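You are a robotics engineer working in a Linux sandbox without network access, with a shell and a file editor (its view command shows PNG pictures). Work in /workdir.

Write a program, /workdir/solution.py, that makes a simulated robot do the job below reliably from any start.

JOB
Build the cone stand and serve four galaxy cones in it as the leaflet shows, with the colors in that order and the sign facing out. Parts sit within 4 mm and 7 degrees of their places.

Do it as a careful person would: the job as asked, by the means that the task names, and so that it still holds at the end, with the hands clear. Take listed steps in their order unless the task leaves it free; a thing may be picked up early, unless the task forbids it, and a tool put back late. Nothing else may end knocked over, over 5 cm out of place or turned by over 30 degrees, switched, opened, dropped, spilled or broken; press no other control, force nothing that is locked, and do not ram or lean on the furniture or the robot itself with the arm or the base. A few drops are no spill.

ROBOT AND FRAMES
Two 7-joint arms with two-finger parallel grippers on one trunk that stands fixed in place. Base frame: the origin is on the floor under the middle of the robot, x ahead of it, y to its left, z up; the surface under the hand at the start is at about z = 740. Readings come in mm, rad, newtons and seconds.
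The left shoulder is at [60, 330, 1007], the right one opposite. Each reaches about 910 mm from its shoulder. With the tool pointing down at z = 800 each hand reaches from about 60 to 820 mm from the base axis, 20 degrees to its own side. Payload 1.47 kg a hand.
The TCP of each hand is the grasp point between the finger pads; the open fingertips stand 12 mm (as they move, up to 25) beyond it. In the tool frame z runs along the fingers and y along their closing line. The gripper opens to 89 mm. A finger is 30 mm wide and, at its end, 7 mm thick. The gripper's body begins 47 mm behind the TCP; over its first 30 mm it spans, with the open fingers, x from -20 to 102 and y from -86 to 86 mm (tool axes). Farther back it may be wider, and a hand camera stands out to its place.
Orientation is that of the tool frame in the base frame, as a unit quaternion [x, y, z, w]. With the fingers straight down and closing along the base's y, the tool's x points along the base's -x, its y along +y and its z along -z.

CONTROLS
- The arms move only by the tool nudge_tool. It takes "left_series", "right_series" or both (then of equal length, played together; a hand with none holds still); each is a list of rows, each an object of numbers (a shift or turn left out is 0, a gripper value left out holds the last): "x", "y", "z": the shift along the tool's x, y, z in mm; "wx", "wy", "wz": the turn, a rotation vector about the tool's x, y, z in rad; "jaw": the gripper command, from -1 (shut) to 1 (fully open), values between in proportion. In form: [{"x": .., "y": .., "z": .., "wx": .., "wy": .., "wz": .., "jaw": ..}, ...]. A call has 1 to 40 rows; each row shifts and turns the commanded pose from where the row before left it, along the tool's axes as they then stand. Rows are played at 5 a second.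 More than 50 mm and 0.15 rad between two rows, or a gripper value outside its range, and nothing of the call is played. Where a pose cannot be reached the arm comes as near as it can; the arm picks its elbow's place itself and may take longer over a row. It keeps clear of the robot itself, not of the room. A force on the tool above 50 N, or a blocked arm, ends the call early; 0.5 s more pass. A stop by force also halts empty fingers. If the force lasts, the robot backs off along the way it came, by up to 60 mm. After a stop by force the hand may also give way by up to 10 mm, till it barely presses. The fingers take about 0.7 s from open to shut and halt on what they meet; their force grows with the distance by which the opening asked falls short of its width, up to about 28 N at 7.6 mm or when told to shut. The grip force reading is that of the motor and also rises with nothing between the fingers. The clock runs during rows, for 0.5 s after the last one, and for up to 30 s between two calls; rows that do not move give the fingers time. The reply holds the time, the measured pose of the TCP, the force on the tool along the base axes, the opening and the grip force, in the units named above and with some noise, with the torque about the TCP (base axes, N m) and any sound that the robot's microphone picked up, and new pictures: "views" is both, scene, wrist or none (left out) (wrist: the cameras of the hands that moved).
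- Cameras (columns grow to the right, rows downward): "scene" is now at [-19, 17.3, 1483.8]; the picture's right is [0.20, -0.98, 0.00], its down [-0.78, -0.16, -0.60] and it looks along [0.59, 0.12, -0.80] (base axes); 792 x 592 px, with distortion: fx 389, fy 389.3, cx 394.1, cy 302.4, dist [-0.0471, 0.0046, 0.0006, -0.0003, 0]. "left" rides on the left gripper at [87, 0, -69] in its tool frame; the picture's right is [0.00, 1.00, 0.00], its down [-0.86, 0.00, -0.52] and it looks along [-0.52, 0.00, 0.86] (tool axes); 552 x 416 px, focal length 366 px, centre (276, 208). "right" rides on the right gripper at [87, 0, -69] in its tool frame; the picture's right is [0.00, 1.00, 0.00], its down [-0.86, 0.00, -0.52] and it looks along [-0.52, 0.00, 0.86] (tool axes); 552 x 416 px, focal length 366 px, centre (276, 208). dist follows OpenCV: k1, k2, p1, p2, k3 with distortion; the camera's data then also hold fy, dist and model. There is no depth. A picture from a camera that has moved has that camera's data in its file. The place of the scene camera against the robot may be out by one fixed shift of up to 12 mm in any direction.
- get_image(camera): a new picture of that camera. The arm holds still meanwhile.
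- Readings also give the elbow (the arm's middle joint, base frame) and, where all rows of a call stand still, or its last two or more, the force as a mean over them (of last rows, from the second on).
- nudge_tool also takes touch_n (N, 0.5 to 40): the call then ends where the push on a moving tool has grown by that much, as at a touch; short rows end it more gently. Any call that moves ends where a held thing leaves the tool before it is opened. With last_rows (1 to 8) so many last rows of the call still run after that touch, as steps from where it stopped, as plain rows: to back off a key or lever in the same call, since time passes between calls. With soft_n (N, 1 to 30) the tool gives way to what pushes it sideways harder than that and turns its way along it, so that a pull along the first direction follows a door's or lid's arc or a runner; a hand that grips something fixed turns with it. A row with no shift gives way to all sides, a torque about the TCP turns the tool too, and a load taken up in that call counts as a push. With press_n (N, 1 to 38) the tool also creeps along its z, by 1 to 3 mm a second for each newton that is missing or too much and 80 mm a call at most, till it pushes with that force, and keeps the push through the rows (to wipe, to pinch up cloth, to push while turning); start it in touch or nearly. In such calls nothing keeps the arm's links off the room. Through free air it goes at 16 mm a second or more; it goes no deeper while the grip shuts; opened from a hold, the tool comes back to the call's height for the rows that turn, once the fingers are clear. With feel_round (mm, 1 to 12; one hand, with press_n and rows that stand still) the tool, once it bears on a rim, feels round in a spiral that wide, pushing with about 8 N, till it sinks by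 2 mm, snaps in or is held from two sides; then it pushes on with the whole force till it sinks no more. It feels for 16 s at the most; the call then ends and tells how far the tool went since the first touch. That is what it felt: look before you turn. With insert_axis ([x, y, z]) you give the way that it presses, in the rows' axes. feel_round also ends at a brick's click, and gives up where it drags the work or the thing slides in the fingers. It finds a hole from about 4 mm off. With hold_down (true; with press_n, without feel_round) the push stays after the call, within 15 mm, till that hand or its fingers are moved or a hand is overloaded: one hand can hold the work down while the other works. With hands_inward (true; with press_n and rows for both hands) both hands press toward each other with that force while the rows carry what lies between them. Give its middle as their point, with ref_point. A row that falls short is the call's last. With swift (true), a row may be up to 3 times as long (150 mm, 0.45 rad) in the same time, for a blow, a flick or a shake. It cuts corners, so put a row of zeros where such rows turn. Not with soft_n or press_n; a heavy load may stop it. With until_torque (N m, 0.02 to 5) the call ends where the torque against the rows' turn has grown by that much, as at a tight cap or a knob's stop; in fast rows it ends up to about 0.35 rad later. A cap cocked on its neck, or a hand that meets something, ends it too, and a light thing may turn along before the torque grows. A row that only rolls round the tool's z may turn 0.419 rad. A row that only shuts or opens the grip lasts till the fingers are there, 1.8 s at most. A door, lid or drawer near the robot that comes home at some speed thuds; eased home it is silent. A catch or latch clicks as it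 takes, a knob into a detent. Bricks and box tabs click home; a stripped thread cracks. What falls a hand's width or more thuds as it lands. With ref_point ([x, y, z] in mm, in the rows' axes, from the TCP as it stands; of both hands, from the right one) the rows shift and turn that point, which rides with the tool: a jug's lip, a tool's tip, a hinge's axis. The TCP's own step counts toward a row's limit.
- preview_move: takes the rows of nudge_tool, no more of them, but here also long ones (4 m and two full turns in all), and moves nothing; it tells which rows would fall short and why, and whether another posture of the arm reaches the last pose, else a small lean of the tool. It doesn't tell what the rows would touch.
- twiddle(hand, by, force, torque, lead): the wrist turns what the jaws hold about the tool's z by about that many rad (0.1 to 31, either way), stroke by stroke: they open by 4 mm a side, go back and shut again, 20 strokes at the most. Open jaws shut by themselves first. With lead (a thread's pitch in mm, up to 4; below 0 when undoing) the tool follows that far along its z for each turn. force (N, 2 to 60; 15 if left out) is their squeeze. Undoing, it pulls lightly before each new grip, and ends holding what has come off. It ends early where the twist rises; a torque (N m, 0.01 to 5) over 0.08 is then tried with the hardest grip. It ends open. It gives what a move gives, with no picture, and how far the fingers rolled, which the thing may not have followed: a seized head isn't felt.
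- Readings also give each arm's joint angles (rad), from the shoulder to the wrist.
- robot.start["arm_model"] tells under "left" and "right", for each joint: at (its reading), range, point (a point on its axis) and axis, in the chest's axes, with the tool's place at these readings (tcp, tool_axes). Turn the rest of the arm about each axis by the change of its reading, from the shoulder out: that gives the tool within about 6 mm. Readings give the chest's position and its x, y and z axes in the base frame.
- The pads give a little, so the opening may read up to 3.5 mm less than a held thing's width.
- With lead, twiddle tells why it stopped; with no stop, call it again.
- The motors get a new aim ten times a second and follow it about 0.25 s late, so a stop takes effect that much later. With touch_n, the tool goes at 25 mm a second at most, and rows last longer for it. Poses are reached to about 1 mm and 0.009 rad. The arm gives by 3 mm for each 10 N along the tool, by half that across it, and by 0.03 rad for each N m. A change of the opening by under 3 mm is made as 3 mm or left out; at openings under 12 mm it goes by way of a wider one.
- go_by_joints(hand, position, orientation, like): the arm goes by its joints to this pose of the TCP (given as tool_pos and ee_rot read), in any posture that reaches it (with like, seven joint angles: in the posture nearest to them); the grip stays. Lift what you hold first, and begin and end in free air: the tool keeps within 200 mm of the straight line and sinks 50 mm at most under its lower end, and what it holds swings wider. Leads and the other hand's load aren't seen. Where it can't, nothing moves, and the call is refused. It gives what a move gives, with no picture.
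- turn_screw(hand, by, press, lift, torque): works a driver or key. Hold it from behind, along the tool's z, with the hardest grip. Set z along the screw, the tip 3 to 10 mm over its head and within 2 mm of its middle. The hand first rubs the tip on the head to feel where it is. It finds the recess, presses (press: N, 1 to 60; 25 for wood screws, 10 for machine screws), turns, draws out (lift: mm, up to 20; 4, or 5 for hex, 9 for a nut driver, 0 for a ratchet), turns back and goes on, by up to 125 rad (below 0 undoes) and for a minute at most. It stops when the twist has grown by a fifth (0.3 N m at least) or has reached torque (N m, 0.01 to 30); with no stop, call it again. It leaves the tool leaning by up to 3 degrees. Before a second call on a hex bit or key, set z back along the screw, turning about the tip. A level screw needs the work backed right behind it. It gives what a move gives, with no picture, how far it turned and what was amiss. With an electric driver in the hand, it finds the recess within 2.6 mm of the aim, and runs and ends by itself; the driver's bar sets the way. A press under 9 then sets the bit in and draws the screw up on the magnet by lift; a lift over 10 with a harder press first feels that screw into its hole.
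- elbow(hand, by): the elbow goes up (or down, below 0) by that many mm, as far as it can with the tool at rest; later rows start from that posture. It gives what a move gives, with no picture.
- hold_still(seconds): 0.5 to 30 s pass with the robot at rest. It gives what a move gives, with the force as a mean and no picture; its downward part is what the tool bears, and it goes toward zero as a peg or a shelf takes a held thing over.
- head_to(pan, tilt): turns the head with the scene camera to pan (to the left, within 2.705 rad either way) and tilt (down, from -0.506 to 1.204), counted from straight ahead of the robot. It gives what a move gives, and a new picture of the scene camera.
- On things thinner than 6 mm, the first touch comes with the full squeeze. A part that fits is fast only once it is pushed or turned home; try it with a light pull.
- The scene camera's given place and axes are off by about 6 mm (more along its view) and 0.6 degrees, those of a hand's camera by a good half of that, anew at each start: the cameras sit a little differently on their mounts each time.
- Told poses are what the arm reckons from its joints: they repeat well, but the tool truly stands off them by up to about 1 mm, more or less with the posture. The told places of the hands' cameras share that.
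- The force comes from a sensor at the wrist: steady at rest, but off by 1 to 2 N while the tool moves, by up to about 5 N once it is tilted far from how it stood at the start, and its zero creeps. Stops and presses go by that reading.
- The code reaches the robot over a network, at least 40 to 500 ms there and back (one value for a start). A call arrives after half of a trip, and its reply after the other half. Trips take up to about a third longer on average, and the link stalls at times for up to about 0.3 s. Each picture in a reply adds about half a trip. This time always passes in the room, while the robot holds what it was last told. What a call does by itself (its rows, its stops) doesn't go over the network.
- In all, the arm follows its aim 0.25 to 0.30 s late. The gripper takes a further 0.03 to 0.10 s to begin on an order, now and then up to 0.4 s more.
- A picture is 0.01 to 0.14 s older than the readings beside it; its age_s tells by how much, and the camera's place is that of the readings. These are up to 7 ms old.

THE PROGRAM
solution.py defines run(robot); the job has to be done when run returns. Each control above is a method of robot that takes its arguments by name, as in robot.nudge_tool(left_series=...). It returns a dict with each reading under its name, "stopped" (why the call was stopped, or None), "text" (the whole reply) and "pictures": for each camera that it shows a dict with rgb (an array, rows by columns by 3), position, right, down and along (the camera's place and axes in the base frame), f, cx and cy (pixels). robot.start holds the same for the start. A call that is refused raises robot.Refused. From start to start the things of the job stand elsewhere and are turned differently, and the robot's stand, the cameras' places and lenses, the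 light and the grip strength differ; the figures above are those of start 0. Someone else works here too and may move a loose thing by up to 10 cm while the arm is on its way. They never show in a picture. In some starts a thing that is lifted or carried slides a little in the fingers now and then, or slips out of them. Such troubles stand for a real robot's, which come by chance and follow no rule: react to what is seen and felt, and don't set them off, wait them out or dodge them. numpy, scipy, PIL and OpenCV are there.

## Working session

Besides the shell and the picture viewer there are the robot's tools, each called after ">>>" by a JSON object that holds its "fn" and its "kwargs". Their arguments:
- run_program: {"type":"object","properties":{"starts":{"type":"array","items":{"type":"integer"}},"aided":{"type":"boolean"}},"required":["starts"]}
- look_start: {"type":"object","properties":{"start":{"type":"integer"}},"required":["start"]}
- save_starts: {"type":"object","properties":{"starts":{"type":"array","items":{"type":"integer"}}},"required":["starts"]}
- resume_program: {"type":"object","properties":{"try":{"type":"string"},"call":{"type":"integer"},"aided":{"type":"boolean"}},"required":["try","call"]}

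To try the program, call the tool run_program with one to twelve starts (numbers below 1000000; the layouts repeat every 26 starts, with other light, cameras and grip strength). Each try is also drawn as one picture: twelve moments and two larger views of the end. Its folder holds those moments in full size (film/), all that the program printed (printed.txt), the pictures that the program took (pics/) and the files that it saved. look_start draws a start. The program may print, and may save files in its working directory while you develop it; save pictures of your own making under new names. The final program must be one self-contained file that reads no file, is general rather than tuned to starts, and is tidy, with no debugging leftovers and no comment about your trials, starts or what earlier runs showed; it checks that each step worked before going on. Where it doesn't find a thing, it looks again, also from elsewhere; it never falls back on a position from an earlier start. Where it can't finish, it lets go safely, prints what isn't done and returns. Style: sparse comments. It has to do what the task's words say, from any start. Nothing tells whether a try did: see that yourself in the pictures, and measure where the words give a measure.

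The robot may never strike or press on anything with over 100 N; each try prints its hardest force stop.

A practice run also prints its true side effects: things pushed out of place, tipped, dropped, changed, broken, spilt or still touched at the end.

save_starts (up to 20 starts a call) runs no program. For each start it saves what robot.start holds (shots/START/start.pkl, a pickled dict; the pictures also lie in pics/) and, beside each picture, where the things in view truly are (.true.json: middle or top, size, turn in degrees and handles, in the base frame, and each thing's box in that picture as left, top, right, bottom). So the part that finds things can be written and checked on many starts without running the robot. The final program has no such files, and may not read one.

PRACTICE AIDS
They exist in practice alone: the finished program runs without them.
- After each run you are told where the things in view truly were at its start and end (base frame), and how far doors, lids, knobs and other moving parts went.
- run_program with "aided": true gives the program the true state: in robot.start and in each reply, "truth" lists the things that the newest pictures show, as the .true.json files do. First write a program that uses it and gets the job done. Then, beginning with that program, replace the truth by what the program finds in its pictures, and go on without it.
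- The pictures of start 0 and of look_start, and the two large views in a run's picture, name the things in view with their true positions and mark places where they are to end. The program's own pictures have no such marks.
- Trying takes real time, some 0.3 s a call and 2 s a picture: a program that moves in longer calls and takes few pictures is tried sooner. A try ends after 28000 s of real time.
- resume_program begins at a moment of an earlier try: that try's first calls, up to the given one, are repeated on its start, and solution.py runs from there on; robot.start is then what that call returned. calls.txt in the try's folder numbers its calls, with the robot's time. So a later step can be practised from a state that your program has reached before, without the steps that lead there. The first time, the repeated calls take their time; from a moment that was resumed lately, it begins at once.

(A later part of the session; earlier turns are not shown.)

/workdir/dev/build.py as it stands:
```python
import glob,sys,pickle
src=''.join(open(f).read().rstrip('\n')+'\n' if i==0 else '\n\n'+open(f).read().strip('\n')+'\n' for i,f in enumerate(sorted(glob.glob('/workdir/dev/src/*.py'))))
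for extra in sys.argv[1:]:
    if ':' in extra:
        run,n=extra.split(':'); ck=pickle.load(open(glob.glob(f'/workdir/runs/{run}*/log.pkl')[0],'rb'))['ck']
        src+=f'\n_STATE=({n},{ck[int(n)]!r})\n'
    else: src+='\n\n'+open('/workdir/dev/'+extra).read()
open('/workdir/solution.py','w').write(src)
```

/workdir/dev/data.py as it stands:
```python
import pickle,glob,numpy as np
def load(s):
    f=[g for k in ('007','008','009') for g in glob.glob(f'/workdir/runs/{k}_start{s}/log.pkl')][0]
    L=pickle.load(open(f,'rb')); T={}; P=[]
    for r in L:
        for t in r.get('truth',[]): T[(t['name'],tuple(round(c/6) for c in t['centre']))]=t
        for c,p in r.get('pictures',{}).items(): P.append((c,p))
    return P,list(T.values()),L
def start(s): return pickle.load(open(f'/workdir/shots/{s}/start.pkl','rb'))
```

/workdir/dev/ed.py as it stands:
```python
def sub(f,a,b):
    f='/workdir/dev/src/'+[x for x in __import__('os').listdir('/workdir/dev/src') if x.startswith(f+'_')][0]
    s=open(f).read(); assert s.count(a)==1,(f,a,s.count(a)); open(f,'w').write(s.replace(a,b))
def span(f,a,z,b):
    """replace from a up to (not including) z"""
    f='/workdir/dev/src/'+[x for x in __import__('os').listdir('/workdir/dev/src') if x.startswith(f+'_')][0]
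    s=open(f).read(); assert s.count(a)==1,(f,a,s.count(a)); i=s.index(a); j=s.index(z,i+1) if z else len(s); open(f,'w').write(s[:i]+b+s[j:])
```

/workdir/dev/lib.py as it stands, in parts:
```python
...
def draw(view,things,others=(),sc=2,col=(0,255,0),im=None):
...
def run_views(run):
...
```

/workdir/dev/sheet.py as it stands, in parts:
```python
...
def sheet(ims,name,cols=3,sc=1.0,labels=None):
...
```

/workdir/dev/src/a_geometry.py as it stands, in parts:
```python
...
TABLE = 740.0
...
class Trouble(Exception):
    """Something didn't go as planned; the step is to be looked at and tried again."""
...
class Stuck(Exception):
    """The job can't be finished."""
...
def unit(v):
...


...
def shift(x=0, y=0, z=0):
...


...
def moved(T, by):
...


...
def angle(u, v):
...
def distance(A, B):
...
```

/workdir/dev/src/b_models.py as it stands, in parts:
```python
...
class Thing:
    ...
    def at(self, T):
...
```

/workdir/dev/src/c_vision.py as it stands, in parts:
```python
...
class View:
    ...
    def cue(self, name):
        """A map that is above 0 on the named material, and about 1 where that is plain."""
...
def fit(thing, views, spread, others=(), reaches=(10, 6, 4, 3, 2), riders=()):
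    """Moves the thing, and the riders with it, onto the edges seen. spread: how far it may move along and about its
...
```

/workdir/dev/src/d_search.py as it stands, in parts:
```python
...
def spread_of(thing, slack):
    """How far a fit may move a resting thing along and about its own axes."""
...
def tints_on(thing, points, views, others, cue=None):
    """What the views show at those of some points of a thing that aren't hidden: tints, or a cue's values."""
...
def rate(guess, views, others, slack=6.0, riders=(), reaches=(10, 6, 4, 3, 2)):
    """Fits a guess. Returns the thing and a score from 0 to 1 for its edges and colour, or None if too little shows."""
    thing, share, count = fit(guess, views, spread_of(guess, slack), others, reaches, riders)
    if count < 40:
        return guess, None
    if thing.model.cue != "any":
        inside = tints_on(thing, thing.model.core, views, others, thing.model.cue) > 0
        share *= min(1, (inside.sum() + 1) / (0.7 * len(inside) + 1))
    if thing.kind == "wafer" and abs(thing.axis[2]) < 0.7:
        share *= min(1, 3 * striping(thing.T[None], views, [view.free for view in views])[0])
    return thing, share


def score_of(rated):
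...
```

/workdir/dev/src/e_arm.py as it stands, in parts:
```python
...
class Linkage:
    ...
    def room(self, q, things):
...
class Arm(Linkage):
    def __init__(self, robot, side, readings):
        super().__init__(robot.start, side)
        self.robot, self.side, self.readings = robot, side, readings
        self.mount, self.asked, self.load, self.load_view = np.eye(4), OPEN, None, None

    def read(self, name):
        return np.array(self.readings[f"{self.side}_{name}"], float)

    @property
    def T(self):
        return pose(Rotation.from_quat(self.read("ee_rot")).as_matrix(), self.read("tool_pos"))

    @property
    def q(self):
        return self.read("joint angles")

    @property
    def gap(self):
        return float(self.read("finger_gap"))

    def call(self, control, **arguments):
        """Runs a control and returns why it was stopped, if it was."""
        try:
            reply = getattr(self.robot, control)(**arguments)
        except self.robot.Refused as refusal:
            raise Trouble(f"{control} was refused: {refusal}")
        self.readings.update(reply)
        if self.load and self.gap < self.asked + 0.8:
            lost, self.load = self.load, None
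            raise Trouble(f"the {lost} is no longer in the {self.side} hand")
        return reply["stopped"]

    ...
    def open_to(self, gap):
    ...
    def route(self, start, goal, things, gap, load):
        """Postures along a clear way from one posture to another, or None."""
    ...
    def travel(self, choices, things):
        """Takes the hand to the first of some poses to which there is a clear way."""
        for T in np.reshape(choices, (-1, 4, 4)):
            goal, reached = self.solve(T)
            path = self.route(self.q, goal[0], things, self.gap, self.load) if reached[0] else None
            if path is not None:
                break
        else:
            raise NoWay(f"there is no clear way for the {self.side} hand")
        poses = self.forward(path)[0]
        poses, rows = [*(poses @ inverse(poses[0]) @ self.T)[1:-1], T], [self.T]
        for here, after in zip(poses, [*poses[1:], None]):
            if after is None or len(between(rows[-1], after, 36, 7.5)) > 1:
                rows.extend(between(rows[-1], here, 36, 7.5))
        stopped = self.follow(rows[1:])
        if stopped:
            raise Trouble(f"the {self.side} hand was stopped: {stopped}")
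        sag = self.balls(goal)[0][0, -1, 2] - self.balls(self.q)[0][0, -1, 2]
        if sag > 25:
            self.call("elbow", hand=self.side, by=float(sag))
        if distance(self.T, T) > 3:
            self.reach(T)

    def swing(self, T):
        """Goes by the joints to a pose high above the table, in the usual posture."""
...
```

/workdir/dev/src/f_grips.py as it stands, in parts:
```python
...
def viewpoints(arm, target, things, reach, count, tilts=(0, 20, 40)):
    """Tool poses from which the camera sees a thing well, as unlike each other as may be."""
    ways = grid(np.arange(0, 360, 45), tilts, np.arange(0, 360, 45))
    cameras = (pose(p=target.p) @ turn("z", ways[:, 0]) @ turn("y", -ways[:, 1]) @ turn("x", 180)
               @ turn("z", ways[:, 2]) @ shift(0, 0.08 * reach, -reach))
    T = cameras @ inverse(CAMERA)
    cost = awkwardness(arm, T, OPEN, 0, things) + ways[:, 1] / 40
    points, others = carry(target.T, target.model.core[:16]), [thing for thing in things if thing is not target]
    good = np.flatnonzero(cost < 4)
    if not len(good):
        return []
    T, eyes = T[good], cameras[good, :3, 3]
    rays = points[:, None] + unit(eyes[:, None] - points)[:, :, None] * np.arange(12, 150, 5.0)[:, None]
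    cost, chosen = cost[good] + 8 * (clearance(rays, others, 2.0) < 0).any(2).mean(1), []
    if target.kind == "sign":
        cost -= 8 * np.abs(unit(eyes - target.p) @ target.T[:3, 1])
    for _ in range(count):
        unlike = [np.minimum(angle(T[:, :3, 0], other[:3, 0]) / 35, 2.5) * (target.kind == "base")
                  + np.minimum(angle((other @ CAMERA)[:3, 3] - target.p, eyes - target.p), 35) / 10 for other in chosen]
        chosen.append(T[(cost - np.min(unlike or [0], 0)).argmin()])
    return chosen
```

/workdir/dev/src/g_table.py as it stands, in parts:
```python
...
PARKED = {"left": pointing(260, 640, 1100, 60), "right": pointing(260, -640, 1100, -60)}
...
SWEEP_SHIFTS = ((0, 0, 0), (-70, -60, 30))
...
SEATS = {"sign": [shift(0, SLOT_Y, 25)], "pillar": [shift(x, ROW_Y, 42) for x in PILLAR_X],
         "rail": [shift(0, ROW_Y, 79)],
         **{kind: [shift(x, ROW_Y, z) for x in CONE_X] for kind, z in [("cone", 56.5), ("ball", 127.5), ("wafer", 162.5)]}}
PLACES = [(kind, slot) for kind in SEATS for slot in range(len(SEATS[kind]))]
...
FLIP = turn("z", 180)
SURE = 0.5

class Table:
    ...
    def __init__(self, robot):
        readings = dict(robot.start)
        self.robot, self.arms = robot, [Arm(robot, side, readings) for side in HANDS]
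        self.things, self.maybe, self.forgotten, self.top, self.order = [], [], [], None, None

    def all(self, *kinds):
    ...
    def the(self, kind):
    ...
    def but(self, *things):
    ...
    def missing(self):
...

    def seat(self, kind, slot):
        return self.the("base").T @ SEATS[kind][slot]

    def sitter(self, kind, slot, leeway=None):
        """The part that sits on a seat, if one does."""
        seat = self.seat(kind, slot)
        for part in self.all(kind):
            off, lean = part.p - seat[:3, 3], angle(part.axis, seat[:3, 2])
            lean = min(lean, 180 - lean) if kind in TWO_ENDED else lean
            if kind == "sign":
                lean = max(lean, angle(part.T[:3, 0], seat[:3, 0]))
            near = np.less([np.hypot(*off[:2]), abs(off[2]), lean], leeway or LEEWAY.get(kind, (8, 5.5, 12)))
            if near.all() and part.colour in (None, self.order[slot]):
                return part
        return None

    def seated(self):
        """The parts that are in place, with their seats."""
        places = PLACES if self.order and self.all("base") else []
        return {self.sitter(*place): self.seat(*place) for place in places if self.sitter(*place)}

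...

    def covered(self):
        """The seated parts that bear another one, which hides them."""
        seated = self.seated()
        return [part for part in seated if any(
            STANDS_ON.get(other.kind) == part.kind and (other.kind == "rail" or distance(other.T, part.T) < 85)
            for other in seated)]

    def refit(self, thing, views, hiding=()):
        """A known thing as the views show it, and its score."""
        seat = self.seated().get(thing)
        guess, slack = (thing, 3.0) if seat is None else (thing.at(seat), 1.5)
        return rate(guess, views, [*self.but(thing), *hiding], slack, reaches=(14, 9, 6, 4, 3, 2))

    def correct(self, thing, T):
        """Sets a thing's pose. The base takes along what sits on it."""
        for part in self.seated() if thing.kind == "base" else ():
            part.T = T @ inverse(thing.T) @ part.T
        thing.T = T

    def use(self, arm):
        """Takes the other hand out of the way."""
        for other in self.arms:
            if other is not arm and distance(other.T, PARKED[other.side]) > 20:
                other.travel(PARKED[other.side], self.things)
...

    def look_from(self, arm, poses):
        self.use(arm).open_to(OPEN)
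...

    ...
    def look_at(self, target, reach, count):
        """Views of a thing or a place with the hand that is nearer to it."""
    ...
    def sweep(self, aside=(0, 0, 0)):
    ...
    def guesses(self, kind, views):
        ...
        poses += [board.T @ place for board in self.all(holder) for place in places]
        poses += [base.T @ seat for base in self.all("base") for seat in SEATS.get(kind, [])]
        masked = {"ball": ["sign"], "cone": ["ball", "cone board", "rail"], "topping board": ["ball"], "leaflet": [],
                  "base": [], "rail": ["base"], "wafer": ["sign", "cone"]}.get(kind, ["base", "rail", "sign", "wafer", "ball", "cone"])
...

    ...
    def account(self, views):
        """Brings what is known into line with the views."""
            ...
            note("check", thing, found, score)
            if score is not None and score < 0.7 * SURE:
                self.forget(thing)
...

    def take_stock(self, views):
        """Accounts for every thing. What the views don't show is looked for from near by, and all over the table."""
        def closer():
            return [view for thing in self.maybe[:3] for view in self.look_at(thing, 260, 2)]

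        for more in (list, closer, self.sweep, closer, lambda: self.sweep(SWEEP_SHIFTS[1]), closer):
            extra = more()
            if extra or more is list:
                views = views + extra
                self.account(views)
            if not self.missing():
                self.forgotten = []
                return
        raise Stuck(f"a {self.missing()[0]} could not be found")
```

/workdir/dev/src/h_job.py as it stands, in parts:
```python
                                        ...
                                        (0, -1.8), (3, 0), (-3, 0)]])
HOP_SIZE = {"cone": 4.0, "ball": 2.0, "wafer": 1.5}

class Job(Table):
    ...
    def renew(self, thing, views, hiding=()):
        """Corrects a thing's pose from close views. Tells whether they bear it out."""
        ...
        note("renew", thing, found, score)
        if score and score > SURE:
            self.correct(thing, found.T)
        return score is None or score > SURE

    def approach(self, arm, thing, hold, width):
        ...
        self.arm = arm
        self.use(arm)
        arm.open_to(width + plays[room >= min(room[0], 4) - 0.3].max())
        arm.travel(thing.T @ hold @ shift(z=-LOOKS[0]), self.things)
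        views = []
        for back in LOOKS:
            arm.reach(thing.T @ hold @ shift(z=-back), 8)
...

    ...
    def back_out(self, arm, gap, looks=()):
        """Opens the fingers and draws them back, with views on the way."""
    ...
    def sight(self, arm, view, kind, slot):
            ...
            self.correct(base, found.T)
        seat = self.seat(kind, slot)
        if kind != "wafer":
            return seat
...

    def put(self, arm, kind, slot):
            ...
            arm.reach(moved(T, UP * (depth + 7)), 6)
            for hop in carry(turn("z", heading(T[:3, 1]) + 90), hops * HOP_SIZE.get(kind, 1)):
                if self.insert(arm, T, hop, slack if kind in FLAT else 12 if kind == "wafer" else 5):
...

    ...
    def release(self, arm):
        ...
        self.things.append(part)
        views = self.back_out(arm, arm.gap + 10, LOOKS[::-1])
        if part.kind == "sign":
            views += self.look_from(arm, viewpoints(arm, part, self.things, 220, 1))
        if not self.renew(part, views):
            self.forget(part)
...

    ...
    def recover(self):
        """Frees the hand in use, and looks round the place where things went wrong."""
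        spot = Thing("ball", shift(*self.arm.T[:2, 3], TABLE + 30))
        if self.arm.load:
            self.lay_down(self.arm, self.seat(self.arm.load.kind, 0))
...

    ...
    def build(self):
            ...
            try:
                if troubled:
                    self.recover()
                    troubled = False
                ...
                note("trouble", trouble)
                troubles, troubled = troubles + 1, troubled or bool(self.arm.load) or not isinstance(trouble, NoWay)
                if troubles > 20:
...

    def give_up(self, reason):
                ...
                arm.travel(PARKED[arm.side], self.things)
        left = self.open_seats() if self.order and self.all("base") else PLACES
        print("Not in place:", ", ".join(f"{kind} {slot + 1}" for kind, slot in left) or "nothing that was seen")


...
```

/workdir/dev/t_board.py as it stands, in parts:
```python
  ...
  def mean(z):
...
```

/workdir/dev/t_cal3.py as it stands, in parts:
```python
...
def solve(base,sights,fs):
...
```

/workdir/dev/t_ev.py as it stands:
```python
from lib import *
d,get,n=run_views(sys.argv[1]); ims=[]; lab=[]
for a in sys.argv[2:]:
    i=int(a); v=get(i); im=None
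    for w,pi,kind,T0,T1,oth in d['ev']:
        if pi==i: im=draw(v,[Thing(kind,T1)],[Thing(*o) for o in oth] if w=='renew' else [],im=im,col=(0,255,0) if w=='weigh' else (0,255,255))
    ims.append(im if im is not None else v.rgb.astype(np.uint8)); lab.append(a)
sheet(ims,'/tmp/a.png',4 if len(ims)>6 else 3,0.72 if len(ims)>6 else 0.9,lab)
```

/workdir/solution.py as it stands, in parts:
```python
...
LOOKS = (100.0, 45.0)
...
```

```bash
cd /workdir/dev; export OMP_NUM_THREADS=1 OPENBLAS_NUM_THREADS=1; cat > /tmp/e1.py <<'E'
from ed import *
span('g','    def seat(self, kind, slot):','    def sitter','''    def seat(self, kind, slot):
        """Where a part belongs. A wafer's seat is in its ball, wherever that leans."""
        seat = self.the("base").T @ SEATS[kind][slot]
        ball = self.sitter("ball", slot) if kind == "wafer" else None
        return moved(seat, (ball.p + 22 * ball.axis - seat[:3, 3]) * [1, 1, 0]) if ball else seat

    def seats(self, kind):
        return [self.seat(*place) for place in PLACES if place[0] == kind and self.all("base")]

''')
sub('g','self.things, self.maybe, self.forgotten, self.top, self.order = [], [], [], None, None','self.things, self.maybe, self.forgotten, self.top, self.order = [], [], [], None, [None] * 4')
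span('g','''        places = PLACES if self.order and self.all("base") else []''','    def covered','''        return {self.sitter(*place) for place in PLACES if self.all("base")} - {None}

    def open_seats(self):
        return [place for place in PLACES if not (self.all("base") and self.sitter(*place))]

''')
sub('g','"""The parts that are in place, with their seats."""','"""The parts that are in place."""')
span('g','''        """A known thing as the views show it, and its score."""''','    def correct','''        """A known thing as the views show it, and its score. Near a seat, the fit starts from there as well."""
        starts = [(thing.at(seat), 1.5, 0.1) for seat in self.seats(thing.kind) if distance(seat, thing.T) < 30]
        fits = [(rate(guess, views, [*self.but(thing), *hiding], slack, reaches=(14, 9, 6, 4, 3, 2)), favour)
                for guess, slack, favour in [(thing, 3.0, 0), *starts]]
        return max(fits, key=lambda pair: score_of(pair[0]) + pair[1])[0]

''')
sub('g','''        poses += [base.T @ seat for base in self.all("base") for seat in SEATS.get(kind, [])]
''','''        poses += self.seats(kind)
''')
span('g','''        """Takes the other hand out of the way."""''','    def look_from','''        """Takes the other hand out of the way, and unwinds an arm that has turned over at the shoulder."""
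        for other in self.arms:
            unwind = other.wound and not other.load
            if unwind or (other is not arm and distance(other.T, PARKED[other.side]) > 20):
                other.travel(PARKED[other.side], self.things)
            if unwind:
                with contextlib.suppress(Trouble):
                    other.swing(PARKED[other.side])
        return arm

''')
span('g','        def closer():','        raise Stuck(f"a {self.missing','''        def closer():
            unsure = [thing for thing in self.forgotten[-2:] + self.maybe[:3] if thing.kind in self.missing()]
            return [view for i, thing in enumerate(unsure) if all(distance(thing.T, other.T) > 30 for other in unsure[:i])
                    for view in self.look_at(thing, 240, 2)]

        fresh = views
        for more in (closer, self.sweep, closer, lambda: self.sweep(SWEEP_SHIFTS[1]), closer, list):
            if fresh:
                self.account(views)
            if not self.missing():
                self.forgotten = []
                return
            fresh = more()
            views = views + fresh
''')
sub('g','SURE = 0.5','SURE, LIKELY = 0.5, 0.35')
sub('g','score < 0.7 * SURE','score < LIKELY')
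sub('e','''    def call(self, control''','''    @property
    def wound(self):
        return abs(self.q[2]) > 1.5

    def call(self, control''')
sub('e','''        for T in np.reshape(choices, (-1, 4, 4)):
            goal, reached = self.solve(T)
            path = self.route(self.q, goal[0]''','''        start = self.solve(self.T)[0][0] if self.wound else self.q
        for T in np.reshape(choices, (-1, 4, 4)):
            goal, reached = self.solve(T)
            path = self.route(start, goal[0]''')
sub('f','''        cost -= 8 * np.abs(unit(eyes - target.p) @ target.T[:3, 1])
''','''        cost -= 8 * np.abs(unit(eyes - target.p) @ target.T[:3, 1])
    if target.kind in ("pillar", "wafer"):
        cost -= 6 * np.sin(np.radians(angle(eyes - target.p, target.axis)))
''')
sub('h','''        if score and score > SURE:
            self.correct(thing, found.T)
        return score is None or score > SURE''','''        if score and score > LIKELY:
            self.correct(thing, found.T)
        return score is None or score > LIKELY

    def face_view(self, arm, thing):
        """A view of the sign's face, since views along the fingers show only its edge. None for other things."""
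        return self.look_from(arm, viewpoints(arm, thing, self.things, 220, 1)) if thing.kind == "sign" else []''')
sub('h','''        self.use(arm)
        arm.open_to(width + plays[room >= min(room[0], 4) - 0.3].max())
        arm.travel(thing.T @ hold @ shift(z=-LOOKS[0]), self.things)
        views = []
''','''        views = self.face_view(self.use(arm), thing)
        arm.open_to(width + plays[room >= min(room[0], 4) - 0.3].max())
        arm.travel(thing.T @ hold @ shift(z=-LOOKS[0]), self.things)
''')
sub('h','''        views = self.back_out(arm, arm.gap + 10, LOOKS[::-1])
        if part.kind == "sign":
            views += self.look_from(arm, viewpoints(arm, part, self.things, 220, 1))
''','''        views = self.back_out(arm, arm.gap + 10, LOOKS[::-1]) + self.face_view(arm, part)
''')
span('h','''        seat = self.seat(kind, slot)
        if kind != "wafer":''','    def put','''        ball = self.sitter("ball", slot) if kind == "wafer" else None
        if ball and not self.renew(ball, [view], [arm.carried]):
            raise Trouble("the ball is no longer on its seat")
        return self.seat(kind, slot)

''')
sub('h','HOP_SIZE = {"cone": 4.0, "ball": 2.0, "wafer": 1.5}','HOP_SIZE = {"sign": 1.3, "pillar": 1.0, "rail": 1.3, "cone": 4.0, "ball": 2.0, "wafer": 1.5}')
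sub('h','HOP_SIZE.get(kind, 1)','HOP_SIZE[kind]')
sub('h','''        spot = Thing("ball", shift(*self.arm.T[:2, 3], TABLE + 30))
''','''        spot = Thing("ball", shift(*(self.forgotten[-1].T if self.forgotten else self.arm.T)[:2, 3], TABLE + 30))
''')
sub('h','''        left = self.open_seats() if self.order and self.all("base") else PLACES
''','''        left = self.open_seats()
''')
E
cp /tmp/e1.py e1.py; python3 e1.py; rm e1.py; grep -n "seated()" src/*.py; python3 t_ev.py 030_start29 119 120 121 122 140 141 142 143 144 145 146 147; python3 t_sum.py 030_start29 | tail -22 | cut -c1-420
```

```text
src/g_table.py:90:        seated = self.seated()
src/g_table.py:104:        for part in self.seated() if thing.kind == "base" else ():
560: blue ball(645,-77)>0 R8 g-0.4 i1.0
597: black ball(702,55)>2 L9 g-0.4 [p117 trouble the black ball is no longer in the left hand]
621: [p119 seek ball@[748, 106, 768] 0.64]
628: black ball(748,106)>relay R9 [p120 renew black ball d2.3/8.4° s0.49 e7.2/12°] [p120 trouble the black ball is no longer where it was]
633: [p122 seek ball@[749, 106, 765] 0.66]
644: black ball(749,106)>relay L12 [p123 renew black ball d1.8/15.9° s0.56 e5.6/1°] [p124 renew black ball d2.4/7.0° s0.46 e7.3/8°] [p124 trouble the black ball is no longer where it was]
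656: [p126 seek ball@[747, 106, 767] 0.64]
663: black ball(747,106)>relay L13 [p127 renew black ball d2.4/11.5° s0.45 e7.1/2°] [p127 trouble the black ball is no longer where it was]
670: [p129 seek ball@[749, 106, 764] 0.66]
677: black ball(749,106)>relay R13 [p130 renew black ball d3.8/8.2° s0.45 e4.4/10°] [p130 trouble the black ball is no longer where it was]
685: [p132 seek ball@[750, 111, 765] 0.8]
696: black ball(750,111)>relay L11 [p133 renew black ball d2.4/6.9° s0.50 e2.6/4°] [p133 trouble the black ball is no longer where it was]
703: [p135 check pink ball d1.8/5.2° s0.86 e1.6/2°] [p135 seek ball@[750, 111, 768] 0.68]
710: black ball(750,111)>relay R13 [p136 renew black ball d2.0/2.6° s0.53 e5.2/3°] [p137 renew black ball d1.1/0.4° s0.46 e5.6/2°] [p137 trouble the black ball is no longer where it was]
726: [p139 seek ball@[750, 111, 768] 0.67]
740: black ball(750,111)>relay L14 [p140 renew black ball d1.9/1.7° s0.49 e4.9/4°] [p140 trouble the black ball is no longer where it was]
747: [p142 seek ball@[749, 110, 769] 0.68]
754: black ball(749,110)>2 L14 [p143 renew black ball d1.6/6.2° s0.66 e4.6/7°] [p144 renew black ball d0.2/3.5° s0.55 e4.3/4°] g-0.9 [p146 still black ball d0.0/0.0° s1.0 e4.6/4°] [p147 still black ball d0.0/0.0° s1.0 e4.6/53°] i5.1 i4.8 [p149 renew black ball d4.7/6.5° s0.51 e4.2/45°]
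791: wafer(615,-149)>0 R1 g-1.0/10N i-0.0
832: wafer(651,-148)>1 R1 g-1.8/5N i-1.0 [p163 renew wafer d6.6/0.7° s0.17 e8.4/1°] [p163 trouble the wafer didn't stay where it was put]
875: [p165 check black ball d1.0/6.4° s0.46 e4.0/46°] [p178 check black ball d3.6/3.6° s0.57 e4.5/47°] [p178 seek wafer@[615, -147, 786] 0.27] [p180 check black ball d0.1/0.3° s0.57 e4.5/47°] [p180 seek wafer@[615, -148, 784] 0.26] [p193 check black ball d1.3/3.6° s0.61 e5.7/46°]
cpu 221 1618s
```

View /tmp/a.png

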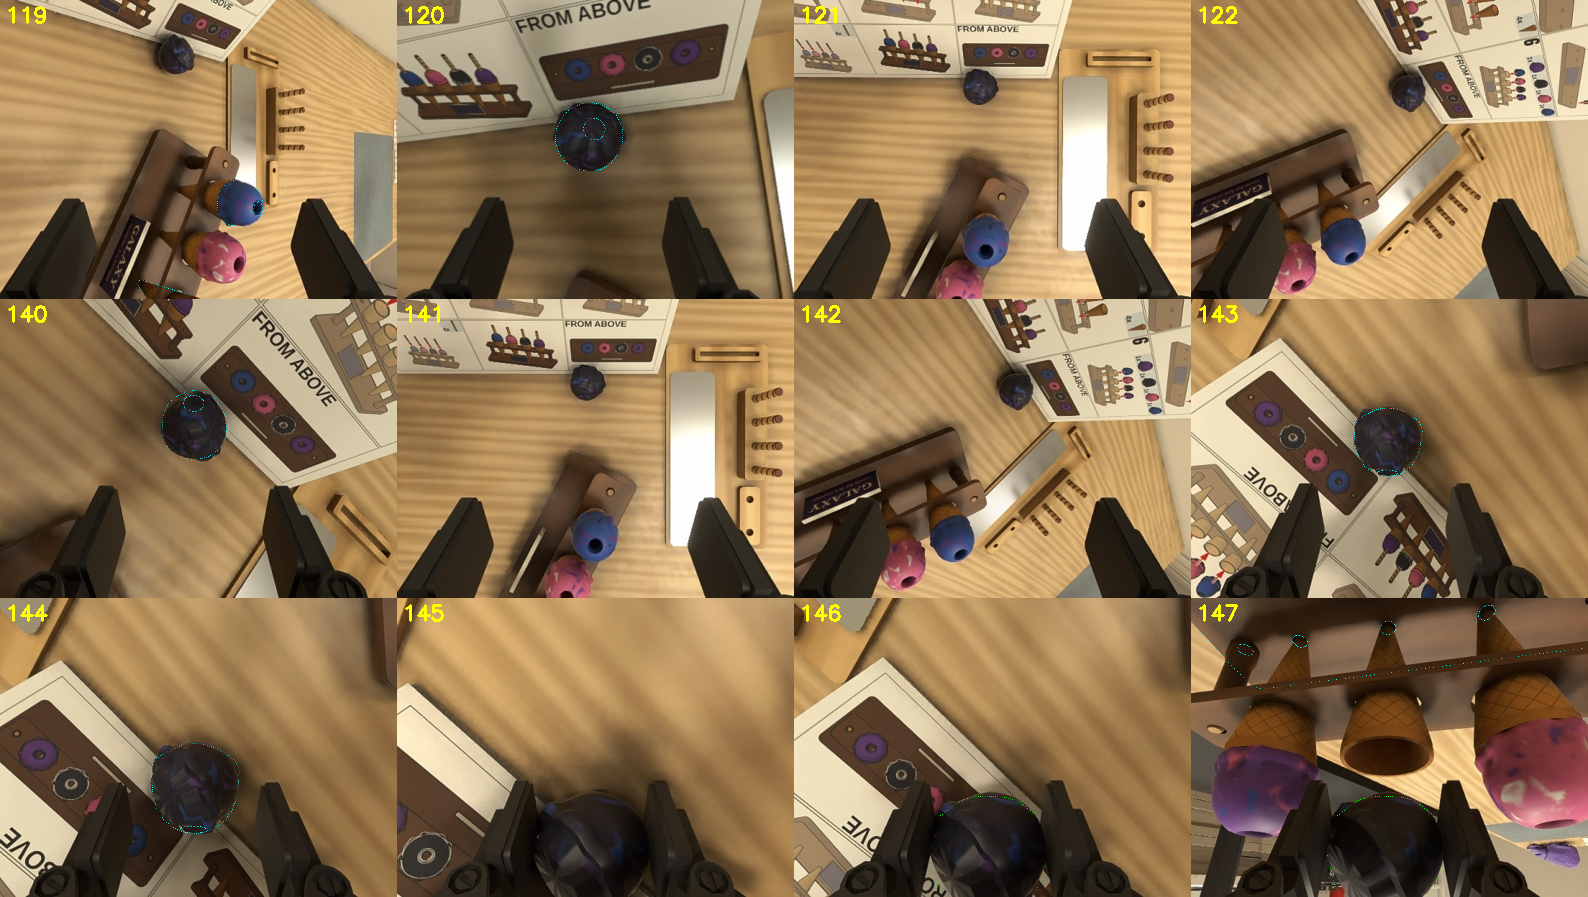

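```bash
cd /workdir/dev; grep -n " step" ../runs/030_start32/notes.txt | tail -4; tail -12 ../runs/030_start32/notes.txt | cut -c1-160; python3 build.py h.py 030_start2:610
```

```text
147:[547 p98 828s] step 
151:[554 p99 838s] step 
164:[562 p101 854s] step 
168:[574 p102 883s] step 
    self.seek(kind, views)
    ~~~~~~~~~^^^^^^^^^^^^^
  File "solution.py", line 1361, in seek
    rated = [rate(guess, views, self.things, riders=self.riders(guess)) for guess in self.guesses(kind, views)]
                                                                                     ~~~~~~~~~~~~^^^^^^^^^^^^^
  File "solution.py", line 1349, in guesses
    found = search(kind, views, self.all("leaflet", kind, *masked), count, self.top)
  File "solution.py", line 660, in search
    poses.append((pose(p=seeds)[:, None] @ ways[ways[:, 2, 3].round() == level]).reshape(-1, 4, 4))
                  ~~~~~~~~~~~~~~~~~~~~~~~^~~~~~~~~~~~~~~~~~~~~~~~~~~~~~~~~~~~~~
ValueError: operands could not be broadcast together with remapped shapes [original->remapped]: (0,1,33440,4,4)->(0,1,33440,newaxis,newaxis) (24,4,4)->(24,newax
cpu 86
```

>>> {"fn": "resume_program", "kwargs": {"try": "030_start2", "call": 610, "aided": true}}

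```text
start 2: the program ran to its end; ended at 1187 s after 162 calls; force stops 0; side effects: cone wafer1 broken; picture: runs/032_start2/film.png
truly, at the start (base frame, mm): cone stand base middle [544.0, 174.0, 749.0], turned 172.0 degrees; galaxy sign middle [797.0, -165.0, 772.0], turned -90.0 degrees; stand pillar middle [538.0, -259.0, 782.0], turned -51.0 degrees; stand pillar middle [602.0, -161.0, 788.0], turned 34.0 degrees; holed rail middle [651.0, 421.0, 764.0], turned 0.0 degrees; waffle cone middle [697.0, 595.0, 760.0], turned 172.0 degrees; blue ice cream ball middle [619.0, 30.0, 762.0], turned 84.0 degrees; wafer roll middle [616.0, -198.0, 783.0], turned -90.0 degrees; waffle cone middle [553.0, 602.0, 754.0], turned 126.0 degrees; pink ice cream ball middle [490.0, 41.0, 762.0], turned -1.0 degrees; wafer roll middle [652.0, -198.0, 783.0], turned -90.0 degrees; waffle cone middle [506.0, 344.0, 754.0], turned -92.0 degrees; black ice cream ball middle [676.0, -81.0, 771.0], turned 136.0 degrees; wafer roll middle [688.0, -198.0, 783.0], turned -90.0 degrees; waffle cone middle [802.0, 596.0, 754.0], turned 121.0 degrees; purple ice cream ball middle [676.0, -257.0, 762.0], turned 83.0 degrees
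truly, at the end (base frame, mm): cone stand base middle [544.0, 174.0, 749.0], turned 172.0 degrees; galaxy sign middle [550.0, 216.0, 774.0], turned 172.0 degrees; stand pillar middle [396.0, 180.0, 791.0], turned 76.0 degrees; holed rail middle [542.0, 160.0, 828.0], turned -8.0 degrees; waffle cone middle [507.0, 165.0, 805.0], turned -171.0 degrees; blue ice cream ball middle [645.0, 143.0, 877.0], turned 62.0 degrees; wafer roll middle [645.0, 141.0, 912.0], turned -48.0 degrees; waffle cone middle [577.0, 155.0, 805.0], turned -169.0 degrees; pink ice cream ball middle [580.0, 155.0, 877.0], turned 7.0 degrees; wafer roll middle [582.0, 155.0, 912.0], turned -59.0 degrees; waffle cone middle [643.0, 145.0, 805.0], turned 13.0 degrees; black ice cream ball middle [506.0, 167.0, 877.0], turned 78.0 degrees; wafer roll middle [506.0, 169.0, 912.0], turned -48.0 degrees; waffle cone middle [440.0, 174.0, 805.0], turned 107.0 degrees; purple ice cream ball middle [440.0, 172.0, 877.0], turned 90.0 degrees; wafer roll middle [440.0, 172.0, 912.0], turned -48.0 degrees
The stand is built and the four cones are served.
```

```bash
cd /workdir/dev; python3 t_sum.py 032 | cut -c1-300; python3 build.py h.py 030_start32:554
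```

```text
== 032_start2
610: wafer(615,-198)>0 R2 g-0.1/6N i-0.7
648: wafer(651,-198)>1 R1 g-0.1/5N i-0.1
684: wafer(687,-198)>2 R1 g-0.1/5N i-0.3
720: wafer(723,-197)>3 R1 g-0.1/6N i-0.7
756:
cpu 13 1178s
```

>>> {"fn": "resume_program", "kwargs": {"try": "030_start32", "call": 554, "aided": true}}

```text
start 32: the program ran to its end; ended at 838 s after 0 calls; force stops 0; side effects: none; picture: runs/033_start32/film.png
truly, at the start (base frame, mm): cone stand base middle [511.0, 140.0, 749.0], turned -40.0 degrees; galaxy sign middle [866.0, -238.0, 772.0], turned -94.0 degrees; stand pillar middle [494.0, -145.0, 782.0], turned -151.0 degrees; stand pillar middle [692.0, -58.0, 782.0], turned -83.0 degrees; holed rail middle [701.0, 371.0, 764.0], turned 0.0 degrees; waffle cone middle [384.0, 441.0, 754.0], turned 23.0 degrees; blue ice cream ball middle [405.0, -247.0, 762.0], turned 23.0 degrees; wafer roll middle [683.0, -257.0, 783.0], turned -94.0 degrees; waffle cone middle [734.0, 252.0, 754.0], turned 20.0 degrees; pink ice cream ball middle [503.0, -73.0, 762.0], turned 178.0 degrees; wafer roll middle [719.0, -260.0, 783.0], turned -94.0 degrees; waffle cone middle [704.0, 516.0, 764.0], turned 164.0 degrees; black ice cream ball middle [588.0, -83.0, 762.0], turned -89.0 degrees; wafer roll middle [755.0, -263.0, 783.0], turned -94.0 degrees; waffle cone middle [897.0, 490.0, 757.0], turned 64.0 degrees; purple ice cream ball middle [611.0, -199.0, 771.0], turned 139.0 degrees
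truly, at the end (base frame, mm): cone stand base middle [511.0, 140.0, 749.0], turned -40.0 degrees; galaxy sign middle [483.0, 107.0, 774.0], turned -40.0 degrees; stand pillar middle [406.0, 246.0, 791.0], turned -111.0 degrees; holed rail middle [520.0, 151.0, 828.0], turned -40.0 degrees; waffle cone middle [442.0, 216.0, 805.0], turned -8.0 degrees; blue ice cream ball middle [405.0, -247.0, 762.0], turned 23.0 degrees; wafer roll middle [680.0, -258.0, 783.0], turned -94.0 degrees; waffle cone middle [547.0, 129.0, 805.0], turned 153.0 degrees; pink ice cream ball middle [503.0, -73.0, 762.0], turned 178.0 degrees; wafer roll middle [716.0, -260.0, 783.0], turned -94.0 degrees; waffle cone middle [494.0, 172.0, 805.0], turned -157.0 degrees; black ice cream ball middle [588.0, -83.0, 762.0], turned -89.0 degrees; wafer roll middle [752.0, -263.0, 783.0], turned -94.0 degrees; waffle cone middle [358.0, 3.0, 754.0], turned 89.0 degrees; purple ice cream ball middle [608.0, -199.0, 771.0], turned 139.0 degrees; wafer roll middle [788.0, -266.0, 783.0], turned -95.0 degrees
Traceback (most recent call last):
  File "solution.py", line 1872, in run
    try: _run(_R)
         ~~~~^^^^
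  File "solution.py", line 1789, in run
    job.build()
    ~~~~~~~~~^^
  File "solution.py", line 1753, in build
    self.advance()
    ~~~~~~~~~~~~^^
  File "solution.py", line 1698, in advance
    raise Stuck(f"no hand can get at the {pairs[0][0]}")
                                          ~~~~~^^^
IndexError: list index out of range
```

```bash
cd /workdir/dev; python3 - <<'E'
from ed import *
sub('h','''                if troubled:
''','''                if troubled or self.missing():
''')
sub('h','troubled or bool(self.arm.load) or not isinstance(trouble, NoWay)','troubled or not isinstance(trouble, NoWay)')
E
sed -i 's/    else: s+=. .\.join(map(_f,w))/&/' h.py; cat > x1.py <<'E'
_adv=Job.advance
def adv(s):
    if s.open_seats()[0][0]=='ball': raise SystemExit
    _adv(s)
def build(s,_b=Job.build):
    Job.advance=adv
    s.arm=s.arms[0]
    try: _b(s)
    except SystemExit: pass
Job.build=build
E
python3 build.py h.py x1.py 030_start32:554
```

```text
(no output)
```

>>> {"fn": "resume_program", "kwargs": {"try": "030_start32", "call": 554, "aided": true}}

```text
start 32: the program ran to its end; ended at 990 s after 91 calls; force stops 0; side effects: none; picture: runs/034_start32/film.png
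truly, at the start (base frame, mm): cone stand base middle [511.0, 140.0, 749.0], turned -40.0 degrees; galaxy sign middle [866.0, -238.0, 772.0], turned -94.0 degrees; stand pillar middle [494.0, -145.0, 782.0], turned -151.0 degrees; stand pillar middle [692.0, -58.0, 782.0], turned -83.0 degrees; holed rail middle [701.0, 371.0, 764.0], turned 0.0 degrees; waffle cone middle [384.0, 441.0, 754.0], turned 23.0 degrees; blue ice cream ball middle [405.0, -247.0, 762.0], turned 23.0 degrees; wafer roll middle [683.0, -257.0, 783.0], turned -94.0 degrees; waffle cone middle [734.0, 252.0, 754.0], turned 20.0 degrees; pink ice cream ball middle [503.0, -73.0, 762.0], turned 178.0 degrees; wafer roll middle [719.0, -260.0, 783.0], turned -94.0 degrees; waffle cone middle [704.0, 516.0, 764.0], turned 164.0 degrees; black ice cream ball middle [588.0, -83.0, 762.0], turned -89.0 degrees; wafer roll middle [755.0, -263.0, 783.0], turned -94.0 degrees; waffle cone middle [897.0, 490.0, 757.0], turned 64.0 degrees; purple ice cream ball middle [611.0, -199.0, 771.0], turned 139.0 degrees
truly, at the end (base frame, mm): cone stand base middle [511.0, 140.0, 749.0], turned -40.0 degrees; galaxy sign middle [483.0, 107.0, 774.0], turned -40.0 degrees; stand pillar middle [406.0, 246.0, 791.0], turned -111.0 degrees; stand pillar middle [633.0, 56.0, 791.0], turned -74.0 degrees; holed rail middle [520.0, 151.0, 828.0], turned -40.0 degrees; waffle cone middle [442.0, 216.0, 805.0], turned -8.0 degrees; blue ice cream ball middle [405.0, -247.0, 762.0], turned 23.0 degrees; wafer roll middle [680.0, -258.0, 783.0], turned -94.0 degrees; waffle cone middle [547.0, 129.0, 805.0], turned 152.0 degrees; pink ice cream ball middle [503.0, -73.0, 762.0], turned 178.0 degrees; wafer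 roll middle [716.0, -260.0, 783.0], turned -94.0 degrees; waffle cone middle [494.0, 172.0, 805.0], turned -157.0 degrees; black ice cream ball middle [588.0, -83.0, 762.0], turned -89.0 degrees; wafer roll middle [752.0, -263.0, 783.0], turned -94.0 degrees; waffle cone middle [598.0, 86.0, 806.0], turned 124.0 degrees; purple ice cream ball middle [608.0, -199.0, 771.0], turned 139.0 degrees
the cone is no longer where it was
The stand is built and the four cones are served.
```

```bash
cd /workdir/dev; python3 t_sum.py 034 | cut -c1-400; head -16 ../runs/034*/calls.txt | tail -3; python3 - <<'E'
import pickle,numpy as np
d=pickle.load(open('/workdir/runs/034_start32/log.pkl','rb'))
for r in d['log'][:12]:
    if 'left_joint angles' in r: print(r['n'],r['call'][0],np.round(r['left_joint angles'],2),np.round(r['left_tool_pos']),r['clock'],r['stopped'])
E
python3 build.py h.py
```

```text
== 034_start32
554: [p1 seek cone@[359, 2, 754] 0.92]
565: cone(359,2)>3 L5 [p2 renew cone d0.8/0.3° s0.51 e1.3/0°] [p3 renew cone d0.9/0.2° s0.32 e1.7/0°] [p3 trouble the cone is no longer where it was]
577: [p5 seek cone@[359, 2, 754] 0.94]
584: cone(359,2)>3 R5 g-2.3/4N i-0.3
623: g0.0
645:
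cpu 9 989s
14 21.1 s nudge_tool
15 22.2 s hold_still
16 22.3 s get_image
555 nudge_tool [-2.75  0.8   2.26  1.98 -0.6   1.71  0.64] [ 261.  639. 1102.] 844.1 None
556 elbow [-3.    0.61  2.35  2.   -0.43  1.6   0.47] [ 261.  639. 1102.] 845.2 None
557 go_by_joints [-1.   -0.36  0.    2.02 -0.    1.48  0.05] [ 260.  640. 1100.] 848.7 None
558 nudge_tool [-1.   -0.36  0.01  2.02 -0.    1.48  0.05] [ 260.  640. 1100.] 850.1 None
559 nudge_tool [ 0.15 -0.94  0.53  2.58  0.66  0.93 -0.44] [ 309.   52. 1067.] 855.4 None
560 elbow [ 0.58 -0.81  0.23  2.61  0.24  0.78 -0.12] [ 309.   52. 1066.] 856.6 None
561 hold_still [ 0.58 -0.81  0.23  2.61  0.24  0.78 -0.12] [ 309.   52. 1067.] 857.7 None
563 nudge_tool [ 0.33 -0.37 -0.06  2.33  0.47  1.03  0.18] [ 433.  144. 1028.] 860.5 None
564 hold_still [ 0.33 -0.37 -0.06  2.33  0.47  1.03  0.18] [ 433.  144. 1028.] 861.5 None
566 nudge_tool [ 0.33 -0.37 -0.06  2.33  0.47  1.03  0.18] [ 433.  144. 1028.] 865.7 None
```

```bash
cd /workdir/dev; export OMP_NUM_THREADS=1 OPENBLAS_NUM_THREADS=1; cat > /tmp/t.py <<'E'
from lib import *
d,get,n=run_views('034_start32'); ims=[]
for w,pi,kind,T0,T1,oth in d['ev']:
    if pi in(2,3) and w=='renew':
        v=get(pi); t=Thing(kind,T1); o=[Thing(*x) for x in oth]
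        print(fit(t,[v],spread_of(t,3),o)[1:], (tints_on(t,t.model.core,[v],o,'cone')>0).mean(), np.median(tints_on(t,t.model.core,[v],o),0))
        ims+= [draw(v,[t],o,sc=1),np.uint8(np.clip(128+64*v.cue('cone'),0,255))[...,None].repeat(3,2)]
sheet(ims,'/tmp/a.png',2,1.2,list('abcd'))
E
cp /tmp/t.py t_tmp.py; python3 t_tmp.py
```

```text
(np.float64(0.870253164556962), 316) 0.25 [ 0.4170665   0.06794509 -2.579208  ]
(np.float64(0.8729411764705882), 425) 0.15 [ 0.41206378 -0.13772124 -2.8085575 ]
```

View /tmp/a.png

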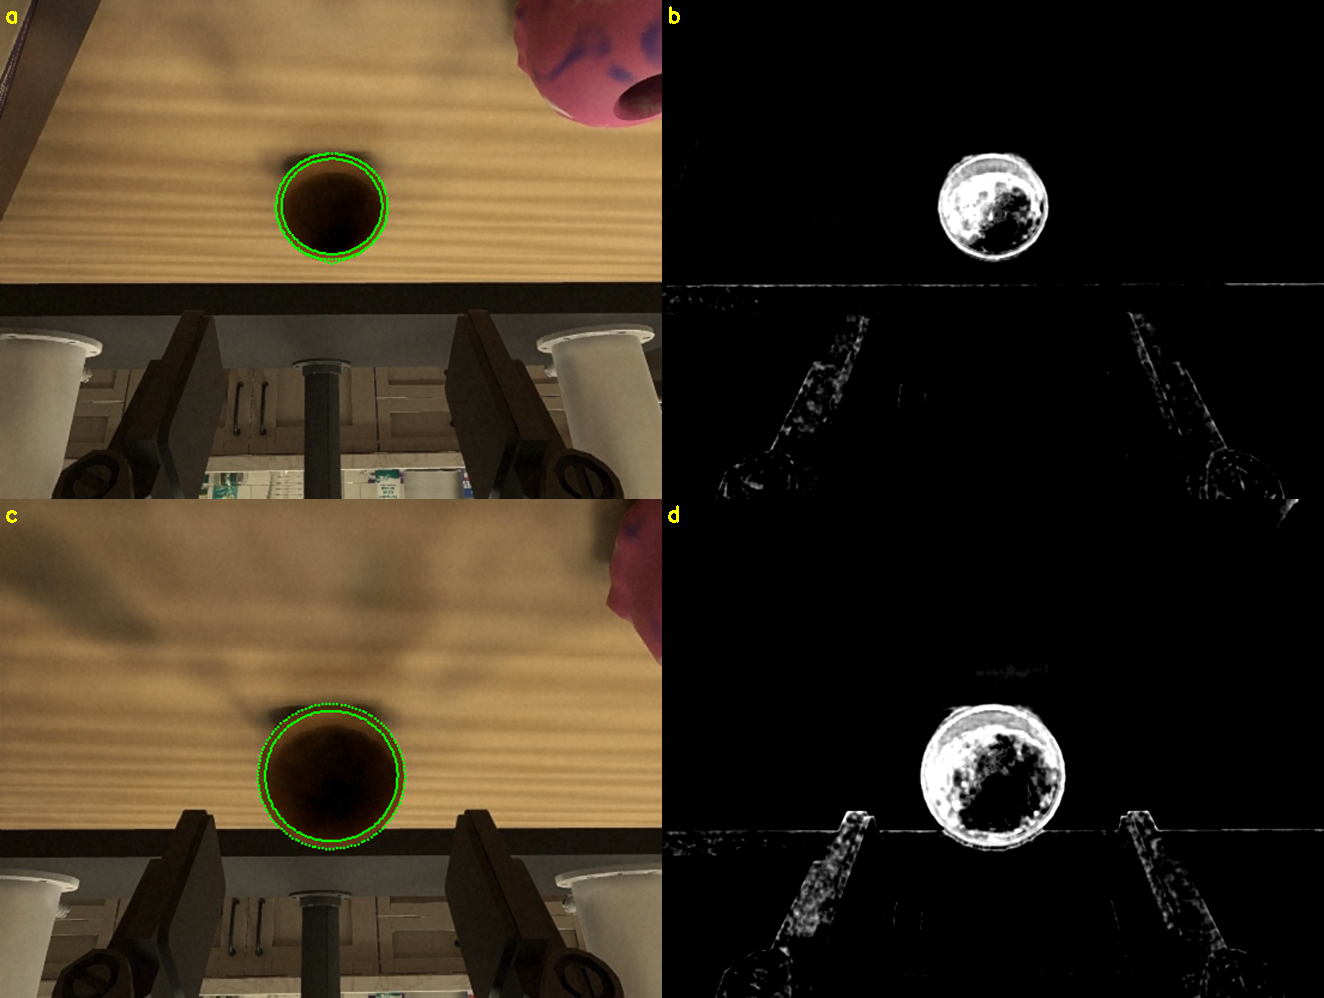

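```bash
cd /workdir/dev; python3 - <<'E'
from ed import *
sub('d','''        share *= min(1, (inside.sum() + 1)''','''        if thing.kind == "cone":
            inside |= tints_on(thing, thing.model.core, views, others, "dark") > 5.5
        share *= min(1, (inside.sum() + 1)''')
E
python3 build.py h.py
```

```text
(no output)
```

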